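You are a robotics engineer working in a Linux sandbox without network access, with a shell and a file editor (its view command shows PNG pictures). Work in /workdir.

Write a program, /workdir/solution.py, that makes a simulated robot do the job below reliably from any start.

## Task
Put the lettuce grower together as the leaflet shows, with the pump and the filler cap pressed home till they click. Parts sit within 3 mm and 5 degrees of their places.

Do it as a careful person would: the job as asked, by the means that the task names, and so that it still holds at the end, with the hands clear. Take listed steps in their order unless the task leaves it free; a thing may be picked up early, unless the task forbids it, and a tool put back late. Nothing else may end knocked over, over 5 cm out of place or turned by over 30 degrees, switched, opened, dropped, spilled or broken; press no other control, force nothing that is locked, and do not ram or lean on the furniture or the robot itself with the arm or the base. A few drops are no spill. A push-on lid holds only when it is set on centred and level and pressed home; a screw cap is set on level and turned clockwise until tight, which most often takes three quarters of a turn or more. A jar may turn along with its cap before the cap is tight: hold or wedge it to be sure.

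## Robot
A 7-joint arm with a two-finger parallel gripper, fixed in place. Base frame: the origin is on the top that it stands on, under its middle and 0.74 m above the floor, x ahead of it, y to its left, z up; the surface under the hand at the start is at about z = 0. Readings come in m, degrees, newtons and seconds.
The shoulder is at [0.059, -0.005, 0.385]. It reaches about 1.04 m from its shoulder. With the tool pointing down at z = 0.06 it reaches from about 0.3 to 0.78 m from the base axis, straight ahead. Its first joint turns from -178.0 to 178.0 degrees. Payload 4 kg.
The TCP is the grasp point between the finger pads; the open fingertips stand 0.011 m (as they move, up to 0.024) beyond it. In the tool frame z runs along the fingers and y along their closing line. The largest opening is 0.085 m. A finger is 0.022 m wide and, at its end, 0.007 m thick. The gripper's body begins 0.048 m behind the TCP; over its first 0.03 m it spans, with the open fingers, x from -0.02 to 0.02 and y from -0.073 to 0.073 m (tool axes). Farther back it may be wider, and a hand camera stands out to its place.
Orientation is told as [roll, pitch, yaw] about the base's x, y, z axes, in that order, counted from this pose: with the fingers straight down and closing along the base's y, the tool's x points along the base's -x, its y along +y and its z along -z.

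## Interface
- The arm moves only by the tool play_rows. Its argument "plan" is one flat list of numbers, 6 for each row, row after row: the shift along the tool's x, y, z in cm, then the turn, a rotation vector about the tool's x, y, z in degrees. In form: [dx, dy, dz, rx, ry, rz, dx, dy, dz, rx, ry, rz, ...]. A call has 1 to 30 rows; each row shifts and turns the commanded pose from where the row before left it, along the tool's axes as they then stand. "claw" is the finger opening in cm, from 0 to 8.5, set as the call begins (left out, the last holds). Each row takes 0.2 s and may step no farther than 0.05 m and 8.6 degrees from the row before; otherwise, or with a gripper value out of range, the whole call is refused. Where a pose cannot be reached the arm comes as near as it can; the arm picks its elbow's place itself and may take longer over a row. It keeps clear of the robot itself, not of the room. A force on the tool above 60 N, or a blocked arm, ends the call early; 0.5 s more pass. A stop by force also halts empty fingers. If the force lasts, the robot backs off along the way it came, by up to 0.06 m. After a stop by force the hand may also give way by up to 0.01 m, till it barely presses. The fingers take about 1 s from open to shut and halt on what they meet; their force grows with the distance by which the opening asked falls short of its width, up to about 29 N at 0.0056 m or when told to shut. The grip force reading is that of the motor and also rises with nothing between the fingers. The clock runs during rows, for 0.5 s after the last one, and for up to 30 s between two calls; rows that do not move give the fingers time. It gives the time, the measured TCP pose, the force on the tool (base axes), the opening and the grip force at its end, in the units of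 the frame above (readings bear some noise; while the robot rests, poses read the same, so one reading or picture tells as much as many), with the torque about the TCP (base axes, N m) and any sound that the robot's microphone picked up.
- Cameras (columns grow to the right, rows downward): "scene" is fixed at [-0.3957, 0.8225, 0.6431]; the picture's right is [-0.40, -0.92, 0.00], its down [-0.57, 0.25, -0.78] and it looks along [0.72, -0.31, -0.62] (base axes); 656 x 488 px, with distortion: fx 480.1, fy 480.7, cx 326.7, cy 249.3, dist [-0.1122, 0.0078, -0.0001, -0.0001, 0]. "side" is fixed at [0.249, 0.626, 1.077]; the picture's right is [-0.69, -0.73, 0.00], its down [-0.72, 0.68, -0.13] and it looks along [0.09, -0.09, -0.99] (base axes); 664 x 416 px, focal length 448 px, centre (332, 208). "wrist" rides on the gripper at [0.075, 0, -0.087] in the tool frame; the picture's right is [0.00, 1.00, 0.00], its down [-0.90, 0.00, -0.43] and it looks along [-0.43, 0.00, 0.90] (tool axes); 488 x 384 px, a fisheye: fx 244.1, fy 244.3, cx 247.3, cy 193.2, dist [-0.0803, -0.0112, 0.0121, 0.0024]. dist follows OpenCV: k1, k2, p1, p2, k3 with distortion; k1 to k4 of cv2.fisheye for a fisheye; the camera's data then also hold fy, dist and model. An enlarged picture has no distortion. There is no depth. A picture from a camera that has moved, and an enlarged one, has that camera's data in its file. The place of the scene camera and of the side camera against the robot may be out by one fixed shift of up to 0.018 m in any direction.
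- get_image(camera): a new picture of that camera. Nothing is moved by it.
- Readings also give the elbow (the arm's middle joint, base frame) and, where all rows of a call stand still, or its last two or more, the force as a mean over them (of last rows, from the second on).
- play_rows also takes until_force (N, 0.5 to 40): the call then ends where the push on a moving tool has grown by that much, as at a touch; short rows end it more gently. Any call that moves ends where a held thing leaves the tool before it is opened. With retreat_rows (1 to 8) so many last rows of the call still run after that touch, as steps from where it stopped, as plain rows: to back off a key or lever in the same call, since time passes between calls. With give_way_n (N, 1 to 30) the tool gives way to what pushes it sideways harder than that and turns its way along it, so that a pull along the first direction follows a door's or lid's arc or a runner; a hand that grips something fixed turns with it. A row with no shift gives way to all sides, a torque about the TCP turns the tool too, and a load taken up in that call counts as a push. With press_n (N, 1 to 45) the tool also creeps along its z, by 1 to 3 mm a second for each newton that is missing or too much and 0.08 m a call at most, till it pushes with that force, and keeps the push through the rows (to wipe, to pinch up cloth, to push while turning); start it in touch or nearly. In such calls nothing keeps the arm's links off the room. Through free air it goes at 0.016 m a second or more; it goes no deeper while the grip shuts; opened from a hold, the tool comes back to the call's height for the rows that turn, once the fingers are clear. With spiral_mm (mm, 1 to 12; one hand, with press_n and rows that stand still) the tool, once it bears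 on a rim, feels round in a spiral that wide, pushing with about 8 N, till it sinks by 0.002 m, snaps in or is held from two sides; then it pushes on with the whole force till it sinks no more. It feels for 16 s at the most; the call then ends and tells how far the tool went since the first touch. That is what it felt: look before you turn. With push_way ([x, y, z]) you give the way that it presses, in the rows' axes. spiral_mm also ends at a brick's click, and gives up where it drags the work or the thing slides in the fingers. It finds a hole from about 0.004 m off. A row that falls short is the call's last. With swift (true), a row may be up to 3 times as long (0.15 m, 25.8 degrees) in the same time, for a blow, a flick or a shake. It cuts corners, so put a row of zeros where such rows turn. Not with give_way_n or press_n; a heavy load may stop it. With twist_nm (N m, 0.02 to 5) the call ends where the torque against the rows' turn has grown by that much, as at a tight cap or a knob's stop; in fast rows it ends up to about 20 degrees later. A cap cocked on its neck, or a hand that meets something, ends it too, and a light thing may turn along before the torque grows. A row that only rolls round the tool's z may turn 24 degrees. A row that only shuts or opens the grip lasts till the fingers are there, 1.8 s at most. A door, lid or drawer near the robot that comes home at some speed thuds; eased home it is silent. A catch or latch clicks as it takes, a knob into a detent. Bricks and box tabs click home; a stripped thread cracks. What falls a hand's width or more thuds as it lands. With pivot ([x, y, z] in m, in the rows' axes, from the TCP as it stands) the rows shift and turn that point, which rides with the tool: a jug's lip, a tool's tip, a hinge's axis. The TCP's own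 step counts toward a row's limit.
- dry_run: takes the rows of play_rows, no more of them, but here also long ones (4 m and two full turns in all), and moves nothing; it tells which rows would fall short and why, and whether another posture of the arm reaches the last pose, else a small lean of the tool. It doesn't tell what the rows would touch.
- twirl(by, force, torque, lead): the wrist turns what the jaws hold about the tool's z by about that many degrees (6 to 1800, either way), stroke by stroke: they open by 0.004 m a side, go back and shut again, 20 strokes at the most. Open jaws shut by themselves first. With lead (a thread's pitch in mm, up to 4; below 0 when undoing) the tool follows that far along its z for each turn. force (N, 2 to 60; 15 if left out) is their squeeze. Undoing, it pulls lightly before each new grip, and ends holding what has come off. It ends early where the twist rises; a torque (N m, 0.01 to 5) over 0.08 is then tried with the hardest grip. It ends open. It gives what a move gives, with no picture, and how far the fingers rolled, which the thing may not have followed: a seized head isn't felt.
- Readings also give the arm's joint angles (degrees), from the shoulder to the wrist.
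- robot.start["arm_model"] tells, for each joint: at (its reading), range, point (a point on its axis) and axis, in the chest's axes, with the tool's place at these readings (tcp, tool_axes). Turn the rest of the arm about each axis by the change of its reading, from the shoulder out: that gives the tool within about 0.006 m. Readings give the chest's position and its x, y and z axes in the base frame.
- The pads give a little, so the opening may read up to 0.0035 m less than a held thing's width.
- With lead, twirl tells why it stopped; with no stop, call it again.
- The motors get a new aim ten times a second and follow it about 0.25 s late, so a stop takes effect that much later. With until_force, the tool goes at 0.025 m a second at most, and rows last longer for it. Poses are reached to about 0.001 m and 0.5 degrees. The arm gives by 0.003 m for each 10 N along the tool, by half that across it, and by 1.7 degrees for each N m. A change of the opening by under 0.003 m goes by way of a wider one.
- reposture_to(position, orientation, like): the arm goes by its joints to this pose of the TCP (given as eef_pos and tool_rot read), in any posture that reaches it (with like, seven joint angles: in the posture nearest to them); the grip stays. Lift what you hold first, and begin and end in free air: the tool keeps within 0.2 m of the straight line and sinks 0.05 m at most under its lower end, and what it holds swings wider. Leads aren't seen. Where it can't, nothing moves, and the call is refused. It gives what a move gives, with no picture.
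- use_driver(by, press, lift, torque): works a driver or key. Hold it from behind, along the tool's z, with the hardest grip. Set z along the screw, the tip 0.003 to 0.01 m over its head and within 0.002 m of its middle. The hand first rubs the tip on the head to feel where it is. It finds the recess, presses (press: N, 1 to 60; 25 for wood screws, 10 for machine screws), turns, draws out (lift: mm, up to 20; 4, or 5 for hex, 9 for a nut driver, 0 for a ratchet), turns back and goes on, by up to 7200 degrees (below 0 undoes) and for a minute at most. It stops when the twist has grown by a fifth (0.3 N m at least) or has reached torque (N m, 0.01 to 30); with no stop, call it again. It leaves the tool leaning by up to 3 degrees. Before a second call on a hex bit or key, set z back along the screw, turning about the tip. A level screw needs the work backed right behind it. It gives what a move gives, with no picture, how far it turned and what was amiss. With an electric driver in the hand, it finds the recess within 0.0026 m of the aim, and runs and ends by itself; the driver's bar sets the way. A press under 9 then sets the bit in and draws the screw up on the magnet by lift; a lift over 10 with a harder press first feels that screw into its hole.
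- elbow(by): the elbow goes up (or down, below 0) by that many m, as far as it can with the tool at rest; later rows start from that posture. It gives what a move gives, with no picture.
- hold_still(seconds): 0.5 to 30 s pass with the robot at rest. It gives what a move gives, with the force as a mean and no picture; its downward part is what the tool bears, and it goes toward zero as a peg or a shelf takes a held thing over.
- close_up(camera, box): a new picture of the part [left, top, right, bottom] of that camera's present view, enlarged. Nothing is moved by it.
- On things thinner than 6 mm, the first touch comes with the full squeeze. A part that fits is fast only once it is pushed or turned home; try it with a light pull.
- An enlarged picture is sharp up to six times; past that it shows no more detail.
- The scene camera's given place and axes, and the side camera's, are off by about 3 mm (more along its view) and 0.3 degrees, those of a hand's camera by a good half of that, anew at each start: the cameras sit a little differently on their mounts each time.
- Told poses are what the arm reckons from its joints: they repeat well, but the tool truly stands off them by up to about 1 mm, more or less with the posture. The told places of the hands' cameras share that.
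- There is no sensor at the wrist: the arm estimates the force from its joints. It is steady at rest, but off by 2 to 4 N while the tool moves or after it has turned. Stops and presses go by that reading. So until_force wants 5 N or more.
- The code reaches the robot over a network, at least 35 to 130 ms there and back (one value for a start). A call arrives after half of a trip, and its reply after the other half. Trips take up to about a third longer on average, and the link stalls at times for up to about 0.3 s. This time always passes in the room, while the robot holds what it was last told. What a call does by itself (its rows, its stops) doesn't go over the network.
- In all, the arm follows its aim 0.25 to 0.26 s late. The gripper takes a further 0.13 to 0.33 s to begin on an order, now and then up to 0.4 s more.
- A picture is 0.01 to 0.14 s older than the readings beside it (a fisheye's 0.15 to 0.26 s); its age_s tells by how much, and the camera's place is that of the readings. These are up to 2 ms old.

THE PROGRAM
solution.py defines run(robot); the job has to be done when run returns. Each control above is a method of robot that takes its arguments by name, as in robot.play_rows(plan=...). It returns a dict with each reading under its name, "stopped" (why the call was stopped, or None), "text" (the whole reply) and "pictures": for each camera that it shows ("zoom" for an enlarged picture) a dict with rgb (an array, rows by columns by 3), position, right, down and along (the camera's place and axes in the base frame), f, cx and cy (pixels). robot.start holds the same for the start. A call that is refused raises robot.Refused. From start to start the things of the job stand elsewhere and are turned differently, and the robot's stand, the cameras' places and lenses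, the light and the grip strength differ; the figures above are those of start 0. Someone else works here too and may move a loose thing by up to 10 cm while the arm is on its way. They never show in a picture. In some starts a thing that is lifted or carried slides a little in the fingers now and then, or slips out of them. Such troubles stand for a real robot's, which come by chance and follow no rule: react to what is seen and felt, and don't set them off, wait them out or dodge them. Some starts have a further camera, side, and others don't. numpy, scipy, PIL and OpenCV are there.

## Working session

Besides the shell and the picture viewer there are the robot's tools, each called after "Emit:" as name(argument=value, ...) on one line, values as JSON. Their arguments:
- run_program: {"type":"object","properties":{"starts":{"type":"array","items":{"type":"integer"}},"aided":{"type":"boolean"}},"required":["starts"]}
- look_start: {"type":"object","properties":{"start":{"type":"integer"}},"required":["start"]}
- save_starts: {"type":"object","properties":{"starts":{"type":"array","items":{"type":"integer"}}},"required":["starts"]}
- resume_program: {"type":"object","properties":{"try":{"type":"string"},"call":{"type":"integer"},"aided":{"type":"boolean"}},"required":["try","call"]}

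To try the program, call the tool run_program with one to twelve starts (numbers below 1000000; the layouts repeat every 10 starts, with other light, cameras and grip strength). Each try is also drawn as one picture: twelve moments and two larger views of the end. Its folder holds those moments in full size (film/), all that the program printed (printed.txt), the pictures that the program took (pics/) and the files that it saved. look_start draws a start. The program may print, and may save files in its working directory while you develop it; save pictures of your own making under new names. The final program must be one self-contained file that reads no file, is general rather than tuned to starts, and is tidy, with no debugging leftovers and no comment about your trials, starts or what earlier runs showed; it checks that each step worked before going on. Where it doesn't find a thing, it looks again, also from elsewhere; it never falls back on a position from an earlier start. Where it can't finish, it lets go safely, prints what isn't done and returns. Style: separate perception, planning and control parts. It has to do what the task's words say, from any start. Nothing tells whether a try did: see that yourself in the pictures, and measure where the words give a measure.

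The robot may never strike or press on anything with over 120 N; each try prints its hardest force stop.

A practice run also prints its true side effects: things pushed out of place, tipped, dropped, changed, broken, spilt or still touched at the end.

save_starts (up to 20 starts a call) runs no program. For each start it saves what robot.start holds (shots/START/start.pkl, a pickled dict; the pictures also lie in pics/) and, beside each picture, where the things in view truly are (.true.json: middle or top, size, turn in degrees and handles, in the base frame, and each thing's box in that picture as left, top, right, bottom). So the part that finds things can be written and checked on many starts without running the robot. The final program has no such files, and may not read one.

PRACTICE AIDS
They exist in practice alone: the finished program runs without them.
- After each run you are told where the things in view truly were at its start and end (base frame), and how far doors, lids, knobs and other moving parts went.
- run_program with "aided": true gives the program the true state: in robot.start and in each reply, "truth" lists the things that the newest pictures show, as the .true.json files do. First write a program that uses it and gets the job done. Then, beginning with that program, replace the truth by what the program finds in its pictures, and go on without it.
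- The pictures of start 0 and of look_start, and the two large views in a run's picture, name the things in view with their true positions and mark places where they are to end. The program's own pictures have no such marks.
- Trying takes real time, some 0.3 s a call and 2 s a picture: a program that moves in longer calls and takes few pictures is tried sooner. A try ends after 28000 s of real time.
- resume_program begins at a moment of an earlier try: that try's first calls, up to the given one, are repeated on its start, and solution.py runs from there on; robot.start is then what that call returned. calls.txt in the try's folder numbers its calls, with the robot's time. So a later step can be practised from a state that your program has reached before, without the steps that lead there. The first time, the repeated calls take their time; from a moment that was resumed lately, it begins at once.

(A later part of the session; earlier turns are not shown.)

Emit:
run_program(starts=[50,51,52,53], aided=true)

```text
start 50: the program ran to its end; ended at 204 s after 116 calls; force stops 0; side effects: none; picture: runs/044_start50/film.png
truly, at the start (base frame, m): grow deck middle [0.088, 0.448, 0.027], turned -90.0 degrees; net basket middle [0.522, 0.353, 0.04], turned -180.0 degrees; seed pod middle [0.517, 0.443, 0.043], turned -180.0 degrees; clear dome middle [0.402, 0.553, 0.031], turned -180.0 degrees; net basket middle [0.602, 0.353, 0.04], turned -180.0 degrees; seed pod middle [0.597, 0.443, 0.043], turned -180.0 degrees; clear dome middle [0.487, 0.553, 0.031], turned -180.0 degrees; net basket middle [0.682, 0.353, 0.04], turned -180.0 degrees; seed pod middle [0.677, 0.443, 0.043], turned -180.0 degrees; clear dome middle [0.572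, 0.553, 0.031], turned -180.0 degrees; lamp post middle [0.687, 0.553, 0.122], turned -180.0 degrees; lamp hood middle [-0.062, 0.453, 0.024], turned -90.0 degrees; water pump middle [0.217, 0.548, 0.036], turned -180.0 degrees; filler cap middle [0.297, 0.548, 0.02], turned -180.0 degrees; grower tank middle [0.322, 0.395, 0.051], turned -180.0 degrees; grower board middle [0.312, 0.453, 0.019], turned -180.0 degrees
truly, at the end (base frame, m): grow deck middle [0.322, 0.408, 0.097], turned -180.0 degrees; net basket middle [0.522, 0.353, 0.04], turned -180.0 degrees; seed pod middle [0.517, 0.443, 0.043], turned -180.0 degrees; clear dome middle [0.402, 0.553, 0.031], turned -180.0 degrees; net basket middle [0.602, 0.353, 0.04], turned -180.0 degrees; seed pod middle [0.597, 0.443, 0.043], turned -180.0 degrees; clear dome middle [0.487, 0.553, 0.031], turned -180.0 degrees; net basket middle [0.682, 0.353, 0.04], turned -180.0 degrees; seed pod middle [0.677, 0.443, 0.043], turned -180.0 degrees; clear dome middle [0.572, 0.553, 0.031], turned -180.0 degrees; lamp post middle [0.687, 0.553, 0.122], turned -180.0 degrees; lamp hood middle [-0.062, 0.453, 0.024], turned -90.0 degrees; water pump middle [0.224, 0.408, 0.044], turned 180.0 degrees; filler cap middle [0.217, 0.408, 0.102], turned -179.0 degrees; grower tank middle [0.322, 0.395, 0.051], turned -180.0 degrees; grower board middle [0.312, 0.453, 0.019], turned -180.0 degrees
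57 Setback with the deck: the deck has left the fingers
The grower is put together.

start 51: the program ran to its end; ended at 226 s after 125 calls; force stops 0; side effects: none; picture: runs/044_start51/film.png
truly, at the start (base frame, m): grow deck middle [0.138, 0.298, 0.027], turned -90.0 degrees; net basket middle [0.572, 0.203, 0.04], turned -180.0 degrees; seed pod middle [0.567, 0.293, 0.043], turned -180.0 degrees; clear dome middle [0.452, 0.403, 0.031], turned -180.0 degrees; net basket middle [0.652, 0.203, 0.04], turned -180.0 degrees; seed pod middle [0.647, 0.293, 0.043], turned -180.0 degrees; clear dome middle [0.537, 0.403, 0.031], turned -180.0 degrees; net basket middle [0.732, 0.203, 0.04], turned -180.0 degrees; seed pod middle [0.727, 0.293, 0.043], turned -180.0 degrees; clear dome middle [0.622, 0.403, 0.031], turned -180.0 degrees; lamp post middle [0.737, 0.403, 0.122], turned -180.0 degrees; lamp hood middle [-0.012, 0.303, 0.024], turned -90.0 degrees; water pump middle [0.267, 0.398, 0.036], turned -180.0 degrees; filler cap middle [0.347, 0.398, 0.02], turned -180.0 degrees; grower tank middle [0.372, 0.245, 0.051], turned -180.0 degrees; grower board middle [0.362, 0.303, 0.019], turned -180.0 degrees
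truly, at the end (base frame, m): grow deck middle [0.372, 0.258, 0.097], turned -180.0 degrees; net basket middle [0.572, 0.203, 0.04], turned -180.0 degrees; seed pod middle [0.567, 0.293, 0.043], turned -180.0 degrees; clear dome middle [0.452, 0.403, 0.031], turned -180.0 degrees; net basket middle [0.652, 0.203, 0.04], turned -180.0 degrees; seed pod middle [0.647, 0.293, 0.043], turned -180.0 degrees; clear dome middle [0.537, 0.403, 0.031], turned -180.0 degrees; net basket middle [0.732, 0.203, 0.04], turned -180.0 degrees; seed pod middle [0.727, 0.293, 0.043], turned -180.0 degrees; clear dome middle [0.622, 0.403, 0.031], turned -180.0 degrees; lamp post middle [0.737, 0.403, 0.122], turned -180.0 degrees; lamp hood middle [-0.012, 0.303, 0.024], turned -90.0 degrees; water pump middle [0.274, 0.258, 0.044], turned -179.0 degrees; filler cap middle [0.267, 0.257, 0.102], turned 180.0 degrees; grower tank middle [0.372, 0.245, 0.051], turned -180.0 degrees; grower board middle [0.362, 0.303, 0.019], turned -180.0 degrees
60 Setback with the deck: the deck has left the fingers
The grower is put together.

start 52: the program ran to its end; ended at 1243 s after 446 calls; force stops 0; side effects: none; picture: runs/044_start52/film.png
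truly, at the start (base frame, m): grow deck middle [0.088, 0.448, 0.027], turned -90.0 degrees; net basket middle [0.522, 0.353, 0.04], turned -180.0 degrees; seed pod middle [0.517, 0.443, 0.043], turned -180.0 degrees; clear dome middle [0.402, 0.553, 0.031], turned -180.0 degrees; net basket middle [0.602, 0.353, 0.04], turned -180.0 degrees; seed pod middle [0.597, 0.443, 0.043], turned -180.0 degrees; clear dome middle [0.487, 0.553, 0.031], turned -180.0 degrees; net basket middle [0.682, 0.353, 0.04], turned -180.0 degrees; seed pod middle [0.677, 0.443, 0.043], turned -180.0 degrees; clear dome middle [0.572, 0.553, 0.031], turned -180.0 degrees; lamp post middle [0.687, 0.553, 0.122], turned -180.0 degrees; lamp hood middle [-0.062, 0.453, 0.024], turned -90.0 degrees; water pump middle [0.217, 0.548, 0.036], turned -180.0 degrees; filler cap middle [0.297, 0.548, 0.02], turned -180.0 degrees; grower tank middle [0.322, 0.395, 0.051], turned -180.0 degrees; grower board middle [0.312, 0.453, 0.019], turned -180.0 degrees
truly, at the end (base frame, m): grow deck middle [0.215, 0.523, 0.062], turned -150.0 degrees; net basket middle [0.522, 0.353, 0.04], turned -180.0 degrees; seed pod middle [0.517, 0.443, 0.043], turned -180.0 degrees; clear dome middle [0.402, 0.553, 0.031], turned -180.0 degrees; net basket middle [0.602, 0.353, 0.04], turned -180.0 degrees; seed pod middle [0.597, 0.443, 0.043], turned -180.0 degrees; clear dome middle [0.487, 0.553, 0.031], turned -180.0 degrees; net basket middle [0.682, 0.353, 0.04], turned -180.0 degrees; seed pod middle [0.677, 0.443, 0.043], turned -180.0 degrees; clear dome middle [0.572, 0.553, 0.031], turned -180.0 degrees; lamp post middle [0.687, 0.553, 0.122], turned -180.0 degrees; lamp hood middle [-0.062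, 0.453, 0.024], turned -90.0 degrees; water pump middle [0.224, 0.408, 0.044], turned -180.0 degrees; filler cap middle [0.297, 0.548, 0.02], turned -180.0 degrees; grower tank middle [0.322, 0.395, 0.051], turned -180.0 degrees; grower board middle [0.312, 0.453, 0.019], turned -180.0 degrees
59 Setback with the deck: the deck has left the fingers
168 Setback with the deck: no loose deck is to be seen
222 Setback with the deck: no loose deck is to be seen
276 Setback with the deck: no loose deck is to be seen
330 Setback with the deck: no loose deck is to be seen
384 Setback with the deck: no loose deck is to be seen
442 Setback with the deck: no loose deck is to be seen
Not fitted: deck, filler cap

start 53: the program ran to its end; ended at 221 s after 120 calls; force stops 0; side effects: none; picture: runs/044_start53/film.png
truly, at the start (base frame, m): grow deck middle [0.138, 0.298, 0.027], turned -90.0 degrees; net basket middle [0.572, 0.203, 0.04], turned -180.0 degrees; seed pod middle [0.567, 0.293, 0.043], turned -180.0 degrees; clear dome middle [0.452, 0.403, 0.031], turned -180.0 degrees; net basket middle [0.652, 0.203, 0.04], turned -180.0 degrees; seed pod middle [0.647, 0.293, 0.043], turned -180.0 degrees; clear dome middle [0.537, 0.403, 0.031], turned -180.0 degrees; net basket middle [0.732, 0.203, 0.04], turned -180.0 degrees; seed pod middle [0.727, 0.293, 0.043], turned -180.0 degrees; clear dome middle [0.622, 0.403, 0.031], turned -180.0 degrees; lamp post middle [0.737, 0.403, 0.122], turned -180.0 degrees; lamp hood middle [-0.011, 0.303, 0.024], turned -90.0 degrees; water pump middle [0.267, 0.398, 0.036], turned -180.0 degrees; filler cap middle [0.347, 0.398, 0.02], turned -180.0 degrees; grower tank middle [0.372, 0.245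, 0.051], turned -180.0 degrees; grower leaflet middle [0.457, -0.038, 0.133], turned 163.0 degrees
truly, at the end (base frame, m): grow deck middle [0.372, 0.258, 0.097], turned 180.0 degrees; net basket middle [0.572, 0.203, 0.04], turned 180.0 degrees; seed pod middle [0.567, 0.293, 0.043], turned 180.0 degrees; clear dome middle [0.452, 0.403, 0.031], turned 180.0 degrees; net basket middle [0.652, 0.203, 0.04], turned 180.0 degrees; seed pod middle [0.647, 0.293, 0.043], turned 180.0 degrees; clear dome middle [0.537, 0.403, 0.031], turned 180.0 degrees; net basket middle [0.732, 0.203, 0.04], turned 180.0 degrees; seed pod middle [0.727, 0.293, 0.043], turned 180.0 degrees; clear dome middle [0.622, 0.403, 0.031], turned 180.0 degrees; lamp post middle [0.737, 0.403, 0.122], turned 180.0 degrees; lamp hood middle [-0.011, 0.303, 0.024], turned -90.0 degrees; water pump middle [0.274, 0.258, 0.044], turned -180.0 degrees; filler cap middle [0.267, 0.259, 0.102], turned 180.0 degrees; grower tank middle [0.372, 0.245, 0.051], turned -180.0 degrees; grower board middle [0.362, 0.303, 0.019], turned 180.0 degrees
58 Setback with the deck: the deck has left the fingers
The grower is put together.
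```

```bash
cd /workdir; ls; wc -l src/*.py; cat build.sh; ls dev; ls -d runs/* tries/* 2>/dev/null | tail -20
```

```text
__pycache__
build.sh
dev
m_scene.png
m_side.png
m_wrist.png
pics
runs
shots
solution.py
src
src_v1
src_v2
start0
v.png
v1.png
v2.png
   379 src/a_kit.py
   576 src/b_perception.py
   614 src/c_planning.py
   761 src/d_control.py
  2330 total
#!/bin/sh
# ./build.sh shim [exp] -> dev build; ./build.sh -> final (notes stripped)
cd /workdir
cat src/a_kit.py src/b_perception.py src/c_planning.py src/d_control.py > solution.py
if [ -z "$1" ]; then sed -i '/^ *note(/d' solution.py; fi
for f in "$@"; do cat dev/$f.py >> solution.py; done
python3 -m py_compile solution.py
base.py
calls.py
cam.py
cam0.pkl
col.py
dims.py
e.py
e1.py
e2.py
e3.py
e4.py
e5.py
e6.py
ed.py
kin.py
lib.py
m1.py
m2.py
meas.py
mv.py
plan_fall.py
plan_test.py
reg.py
resume.py
scn.py
shim.py
show.py
stats.py
t1.py
t2.py
t_bar.py
t_bar2.py
t_ident.py
t_look.py
t_mouth.py
t_plan.py
t_post.py
t_survey.py
t_w.py
tb.py
x1.py
x2.py
x3.py
x4.py
runs/031_start41
runs/031_start42
runs/031_start43
runs/031_start49
runs/032_start43
runs/033_start43
runs/034_start43
runs/035_start49
runs/036_start49
runs/037_start49
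runs/038_start49
runs/039_start49
runs/040_start49
runs/041_start49
runs/042_start49
runs/043_start49
runs/044_start50
runs/044_start51
runs/044_start52
runs/044_start53
```

```bash
cd /workdir; cat src/a_kit.py
```

```text
"""Assembles the lettuce grower in the order of its leaflet.

The file has four parts: geometry and the kit's shapes, perception (wrist
camera), planning (grips, postures, paths) and control (moves and the job).
Lengths are in mm, angles in degrees and poses in the base frame unless noted.
"""
import itertools
from dataclasses import dataclass, field, replace

import cv2
import numpy as np
from scipy.spatial import ConvexHull
from scipy.spatial.transform import Rotation


# =============================================================================
# Geometry
# =============================================================================

UP = np.array([0.0, 0.0, 1.0])
FINGERS_DOWN = np.diag([-1.0, 1.0, -1.0])


def rotation(vector):
    return Rotation.from_rotvec(vector, degrees=True).as_matrix()


def rotation_vector(matrix):
    return Rotation.from_matrix(matrix).as_rotvec(degrees=True)


def unit(vectors):
    return vectors / (np.linalg.norm(vectors, axis=-1, keepdims=True) + 1e-12)


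def wrap(angle, period=360.0):
    return (angle + period / 2) % period - period / 2


def bearing(vector):
    return np.degrees(np.arctan2(vector[1], vector[0]))


def ramp(values, low, high):
    return np.clip((values - low) / (high - low), 0.0, 1.0)


class Pose:
    """A rigid placement: axes R (as columns) and origin p."""

    def __init__(self, R=np.eye(3), p=(0, 0, 0)):
        self.R = np.array(R, float)
        self.p = np.array(p, float)

    @staticmethod
    def level(x, y, z, yaw=0.0):
        return Pose(rotation(yaw * UP), (x, y, z))

    def __matmul__(self, other):
        R = self.R @ other.R
        return Pose(1.5 * R - 0.5 * R @ R.T @ R, self.apply(other.p))   # keeps the axes square

    def apply(self, points):
        return np.asarray(points, float) @ self.R.T + self.p

    def inverse(self):
        return Pose(self.R.T, -self.p @ self.R)

    def moved(self, shift):
        return Pose(self.R, self.p + shift)

    def at_height(self, z):
        return Pose(self.R, (self.p[0], self.p[1], z))

    def nudged(self, frame, twist):
        """This pose, shifted by twist[:3] and turned by twist[3:] in the given frame."""
        return frame @ Pose(rotation(twist[3:]), twist[:3]) @ frame.inverse() @ self

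    def apart(self, other):
        """The distance and the angle to another pose."""
        return (np.linalg.norm(self.p - other.p),
                np.linalg.norm(rotation_vector(self.R.T @ other.R)))

    @property
    def yaw(self):
        return np.degrees(np.arctan2(-self.R[0, 1], self.R[1, 1]))

    @property
    def tilt(self):
        return np.degrees(np.arccos(np.clip(self.R[2, 2], -1, 1)))


def hand_axes(yaw, lean=0.0):
    """Tool axes; a positive lean tips the fingers away from the camera's side."""
    return rotation(yaw * UP) @ rotation([0, -lean, 0]) @ FINGERS_DOWN


def tipped(heading, tilt):
    """The axes of a part whose top is tipped towards a heading."""
    return rotation(heading * UP) @ rotation([0, tilt, 0])


class Boxes:
    """A set of oriented boxes, for clearance and line-of-sight tests."""

    def __init__(self, R, centre, half):
        self.R, self.centre, self.half = R, centre, half

    @staticmethod
    def of(extents):
        """Boxes from rows of (x0, x1, y0, y1, z0, z1)."""
        ends = np.array(extents, float).reshape(-1, 3, 2)
        return Boxes(np.tile(np.eye(3), (len(ends), 1, 1)), ends.mean(2),
                     np.abs(ends[..., 1] - ends[..., 0]) / 2)

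    def at(self, pose):
        return Boxes(pose.R @ self.R, pose.apply(self.centre), self.half)

    def __add__(self, other):
        return Boxes(np.concatenate([self.R, other.R]),
                     np.concatenate([self.centre, other.centre]),
                     np.concatenate([self.half, other.half]))

    def corners(self):
        signs = np.array(list(itertools.product((-1, 1), repeat=3)))
        return np.vstack([centre + signs * half @ R.T
                          for R, centre, half in zip(self.R, self.centre, self.half)])

    def lowest(self):
        return (self.centre[:, 2] - (np.abs(self.R[:, 2]) * self.half).sum(1)).min()

    def gap(self, other, enough=60.0):
        """The least separation from the other boxes (negative where they overlap)."""
        offset = other.centre[None] - self.centre[:, None]
        bulk = np.linalg.norm(self.half, axis=1)[:, None] + np.linalg.norm(other.half, axis=1)
        i, j = np.nonzero(np.linalg.norm(offset, axis=2) < bulk + enough)
        if not len(i):
            return enough
        a, b = self.R[i].transpose(0, 2, 1), other.R[j].transpose(0, 2, 1)
        crossed = np.cross(a[:, :, None], b[:, None]).reshape(-1, 9, 3)
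        crossed = unit(crossed) * (np.linalg.norm(crossed, axis=2, keepdims=True) > 1e-3)
        axes = np.concatenate([a, b, crossed], axis=1)
        gaps = (np.abs(axes @ offset[i, j][..., None])
                - np.abs(axes @ self.R[i]) @ self.half[i][..., None]
                - np.abs(axes @ other.R[j]) @ other.half[j][..., None])[..., 0]
        gaps[~axes.any(2)] = -np.inf
        return min(enough, gaps.max(1).min())

    def hide(self, eye, points):
        """Which of the points have a box between them and the eye."""
        hidden = np.zeros(len(points), bool)
        rays = points - eye
        for R, centre, half in zip(self.R, self.centre, self.half):
            origin, way = (eye - centre) @ R, rays @ R + 1e-9
            a, b = (-half - origin) / way, (half - origin) / way
            enter, leave = np.minimum(a, b).max(1), np.maximum(a, b).min(1)
            hidden |= (enter < leave) & (enter < 1) & (leave > 0)
        return hidden


NO_BOXES = Boxes.of([])


# =============================================================================
# The robot's hand and stand, and the kit
# =============================================================================

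MAX_OPENING = 85.0
CAMERA_IN_HAND = np.array([75.0, 0.0, -87.0])
MAST_AXIS, MAST_RADIUS = np.array([-55.0, 175.0]), 32.0
STAND = Boxes.of([(-92, 122, -122, 222, 60, 102), (-88, -22, 142, 208, 60, 1200),
                  (-10, 130, -70, 70, 0, 450)])
WRIST_AND_CAMERA = Boxes.of([(-43, 43, -45, 45, -320, -95), (35, 98, -45, 45, -160, -85)])
BOARD_TOP = 12.0


def fingertip(width):
    """How far the fingertips stand beyond the TCP at this opening."""
    return 24.0 - 57.2 + np.sqrt(57.2 ** 2 - (width / 2 - 4.6) ** 2)


def finger_boxes(width):
    """The fingers and the palm, in the tool frame."""
    half, tip = width / 2, fingertip(width)
    boxes = [(-37, 37, -38, 38, -100, -65)]
    for side in (-1, 1):
        boxes += [(-11, 11, side * half, side * (half + 7.5), tip - 38, tip),
                  (-14, 14, side * (half + 1), side * (half + 16), tip - 48, tip - 20),
                  (-20, 20, side * (half + 1), side * min(half + 36, 73), tip - 72, tip - 48),
                  (-20, 20, side * half / 2, side * (half / 2 + 55), -95, tip - 60)]
    return Boxes.of(boxes)


def hand_boxes(width):
    """The whole hand, in the tool frame."""
    return finger_boxes(width) + WRIST_AND_CAMERA


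def circle(radius, z, x=0.0):
    angle = np.linspace(0, 2 * np.pi, 48, endpoint=False)
    return np.stack([x + radius * np.cos(angle), radius * np.sin(angle), np.full(48, z)], 1)


def oblong(half_x, half_y, radius, z, x=0.0, y=0.0):
    corners = []
    for quarter, (sx, sy) in enumerate([(1, 1), (-1, 1), (-1, -1), (1, -1)]):
        angle = (quarter + np.linspace(0, 1, 7)) * np.pi / 2
        corners.append(np.stack([x + sx * (half_x - radius) + radius * np.cos(angle),
                                 y + sy * (half_y - radius) + radius * np.sin(angle),
                                 np.full(7, z)], 1))
    return np.vstack(corners)


# Cues weigh the logarithms of red, green and blue; each is higher inside an outline than outside.
BLUER, GREENER, PALER = (-1, 0, 1), (-1, 1.6, -0.6), (0, 0, 1)
DARKER, DULLER, BROWNER = (-0.33, -0.33, -0.33), (-1, 0, 0), (0.5, -1, -0.5)
ANY_EDGE = None


class Outline:
    """A convex feature whose silhouette shows as an edge of the given cue."""

    def __init__(self, cue, *curves):
        self.cue = cue
        self.points = np.vstack(curves)
        self.breadth = np.ptp(self.points, axis=0)[:2].min()
        self.merges_with = []


def joined(*outlines):
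    """Outlines of the pieces of one body, which show no edge where they overlap."""
    for outline in outlines:
        outline.merges_with = [other for other in outlines if other is not outline]
    return list(outlines)


@dataclass(eq=False)
class Kind:
    """A kind of part, described in its own frame: origin at its foot, z up."""
    name: str
    colour: str
    size: tuple                 # half length, half width and height of its main body
    outlines: list
    solid: Boxes
    swatch: np.ndarray          # points on it that have its colour
    period: float = 0.0         # the turn after which it looks the same; 0 if it is round
    width: float = 0.0          # its width between the fingers
    pinch: tuple = (0, 0, 0)    # where the fingertips end
    grip_yaws: tuple = ()       # yaws of the hand against the part, if it is not round
    leans: tuple = (0, 10, -10, 18, -18, 25, -25)
    entry: float = 0.0          # how far its foot goes past the mouth of its place
    clicks: bool = False
    lying: float = 0.0          # its tilt when it lies on its side; 0 if it cannot
    fallen: list = None         # its outlines when it does not stand upright
    waists: tuple = ()          # heights at which it is then gripped
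    mouth: Outline = None       # what alone tells that it is upside down

    def __post_init__(self):
        self.fallen = self.fallen or self.outlines
        self.points = (self.solid.corners() if self.period
                       else np.vstack([0 * UP, *(outline.points for outline in self.fallen)]))
        self.middle = self.size[2] / 2 * UP

    def stands(self, pose):
        return pose.tilt < (25 if self.lying else 60)

    def outlines_at(self, pose):
        return self.outlines if self.stands(pose) else self.fallen

    def has_heading(self, pose):
        """Whether a turn about the vertical changes how the part looks."""
        return bool(self.period) or 25 < pose.tilt < 155

    def shift(self, a, b):
        """How far apart two poses of it are, in mm or, for a turn, in degrees that matter as much."""
        distance = np.linalg.norm(a.apply(self.middle) - b.apply(self.middle))
        return max(distance, a.apart(b)[1] * (1 if self.period else 0.3))

    def flipped(self, pose):
        return pose @ Pose(rotation([180, 0, 0]), 2 * self.middle)

    def lowest(self, pose):
        return pose.apply(self.points)[:, 2].min()

    def resting(self, axes, spot):
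        """The pose with these axes that has its middle over a spot and touches the level there."""
        pose = Pose(axes, spot - axes @ self.middle)
        return pose.moved((spot[2] - self.lowest(pose)) * UP)


HOLES = (42.0, -28.0, -98.0)
SOCKET_Y = 75.0

TANK = Kind(
    "tank", "white", (140, 62, 78), period=360,
    outlines=[Outline(PALER, oblong(140, 62, 18, 78)),
              Outline(DARKER, oblong(137, 59, 15, 78)),
              Outline(PALER, oblong(17, 13, 4, 71, y=SOCKET_Y)),
              Outline(BLUER, circle(24.5, 17, x=98), circle(24.5, 4, x=98))],
    solid=Boxes.of([(-140, 140, 58, 62, 0, 76), (-140, 140, -62, -58, 0, 76),
                    (136, 140, -62, 62, 0, 76), (-140, -136, -62, 62, 0, 76),
                    (-17, 17, 62, 88, 0, 70)]),
    swatch=oblong(90, 35, 10, 40))
DECK = Kind(
    "deck", "grey", (140, 62, 12), period=360,
    outlines=[Outline(DULLER, oblong(140, 62, 18, 11.7), oblong(140, 62, 18, 8)),
              Outline(GREENER, oblong(27.5, 2.5, 1, 30.5, 7.3, -43),
                      oblong(29, 3.8, 2, 29, 7.3, -43), oblong(29, 3.8, 2, 12, 7.3, -43))]
    + [Outline(ANY_EDGE, circle(19, 12, x=x)) for x in HOLES],
    solid=Boxes.of([(-140, 140, -62, 62, 0, 10), (-22, 36, -47, -39, 10, 30),
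                    (92, 118, -13, 13, 10, 24)]),
    swatch=oblong(125, 28, 10, 12),
    width=8, pinch=(7, -43, 13.5), grip_yaws=(180, 0), leans=(0, 10, -10), entry=8)
HOOD = Kind(
    "hood", "white", (112, 22, 25), period=360,
    outlines=[Outline(PALER, oblong(112, 22.2, 9, 25)),
              Outline(ANY_EDGE, oblong(16, 12, 3, 24.5, y=SOCKET_Y))]
    + [Outline(DARKER, oblong(1.4, 11.6, 1.3, 25.2, x=12.5 * (i + 0.5))) for i in range(-8, 8)],
    solid=Boxes.of([(-115, 115, -25, 25, 0, 24), (-17, 17, 25, 88, 0, 24)]),
    swatch=np.vstack([oblong(105, 17, 4, 25), oblong(10, 24, 8, 24, y=56)]),
    width=34, pinch=(0, 38, 3), grip_yaws=(90, -90), leans=(0, 10, -10), entry=21)
POST = Kind(
    "post", "metal", (12, 8, 220), period=180,
    outlines=[Outline(ANY_EDGE, oblong(11.9, 7.9, 1.8, 0), oblong(11.9, 7.9, 1.8, 218.3),
                      oblong(10.4, 6.4, 0.5, 220.4))],
    solid=Boxes.of([(-12, 12, -8, 8, 0, 220)]), swatch=circle(4, 220),
    width=16, pinch=(0, 0, 168), grip_yaws=(0, 180), leans=(25, 32, 39, 45), entry=51,
    lying=90, waists=(172,))
PUMP = Kind(
    "pump", "blue", (20, 20, 36),
    outlines=[Outline(BLUER, circle(20, 31.5), circle(16, 36)),
              Outline(DULLER, circle(20, 2.3), circle(20, 31.5), circle(16, 36))],
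    solid=Boxes.of([(-20, 20, -20, 20, 0, 36), (-5, 5, -5, 5, 36, 48)]), swatch=circle(13, 36),
    width=40, pinch=(0, 0, 20), leans=(0, 10), entry=9, clicks=True,
    lying=90, waists=(20,),
    fallen=joined(Outline(DULLER, circle(19.7, 2.3), circle(19.7, 31.5), circle(16, 35)),
                  Outline(DULLER, circle(5, 36), circle(5, 48))))
CAP = Kind(
    "filler cap", "blue", (17.4, 17.4, 16),
    outlines=[Outline(BLUER, circle(17.4, 14.3), circle(17.1, 15.8)),
              Outline(DULLER, circle(17.4, 1), circle(17.4, 14.3), circle(17.1, 15.8))],
    solid=Boxes.of([(-17, 17, -17, 17, 0, 16)]), swatch=circle(11, 16),
    width=35, pinch=(0, 0, 3.5), leans=(0, 10, 18), entry=12, clicks=True,
    lying=90, waists=(15, 1), mouth=Outline(DARKER, circle(14.8, 0)),
    fallen=[Outline(cue, circle(17.4, 0), circle(17.4, 15.8)) for cue in (BLUER, DULLER)])
BASKET = Kind(
    "basket", "green", (24, 24, 55),
    outlines=[Outline(DARKER, circle(16.9, 55.4)),
              Outline(GREENER, circle(24, 40.3), circle(24, 43.5), circle(19.4, 55.4))],
    solid=Boxes.of([(-17, 17, -17, 17, 0, 39), (-24, 24, -24, 24, 39, 42),
                    (-20, 20, -20, 20, 42, 54)]),
    swatch=circle(18, 52),
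    width=40, pinch=(0, 0, 44.5), entry=38,
    lying=75, waists=(39,),
    fallen=joined(Outline(GREENER, circle(12, 0), circle(17.5, 40)),
                  Outline(GREENER, circle(24, 40.3), circle(24, 42.5)),
                  Outline(GREENER, circle(20, 43), circle(19.8, 55))))
POD = Kind(
    "pod", "brown", (14.8, 14.8, 62),
    outlines=[Outline(BROWNER, circle(9.8, 0), circle(14.9, 49.4), circle(14.9, 61.7))],
    solid=Boxes.of([(-15, 15, -15, 15, 0, 62)]), swatch=circle(9, 45),
    width=30, pinch=(0, 0, 52.5), entry=51, lying=84, waists=(47,))
DOME = Kind(
    "dome", "milky", (23.6, 23.6, 37.2),
    outlines=[Outline(PALER, circle(22, 37.1)),
              Outline(ANY_EDGE, circle(23.6, 0), circle(23.8, 31.5), circle(22, 37.1))],
    solid=Boxes.of([(-24, 24, -24, 24, 0, 37)]), swatch=circle(15, 37),
    width=48, pinch=(0, 0, 15.5), entry=12, lying=90, waists=(18.5,))

KIT = {TANK: 1, PUMP: 1, DECK: 1, CAP: 1, BASKET: 3, POD: 3, DOME: 3, POST: 1, HOOD: 1}

# The board's middle and half size, and its body, in the frame of the tank as it stands at first.
BOARD_MIDDLE, BOARD_HALF = Pose(p=(10, -45, 0)), (430, 165)
BOARD = Boxes.of([(-420, 440, -210, 120, -12, -6)])

# The board's rail and, behind it, the room that the leaflet on its easel may take (tank frame).
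BEHIND_TANK = Boxes.of([(-450, 450, 107, 121, -12, 27), (-400, 400, 140, 450, -12, 50),
                        (-400, 400, 185, 450, -12, 140), (-400, 400, 225, 450, -12, 262)])
```

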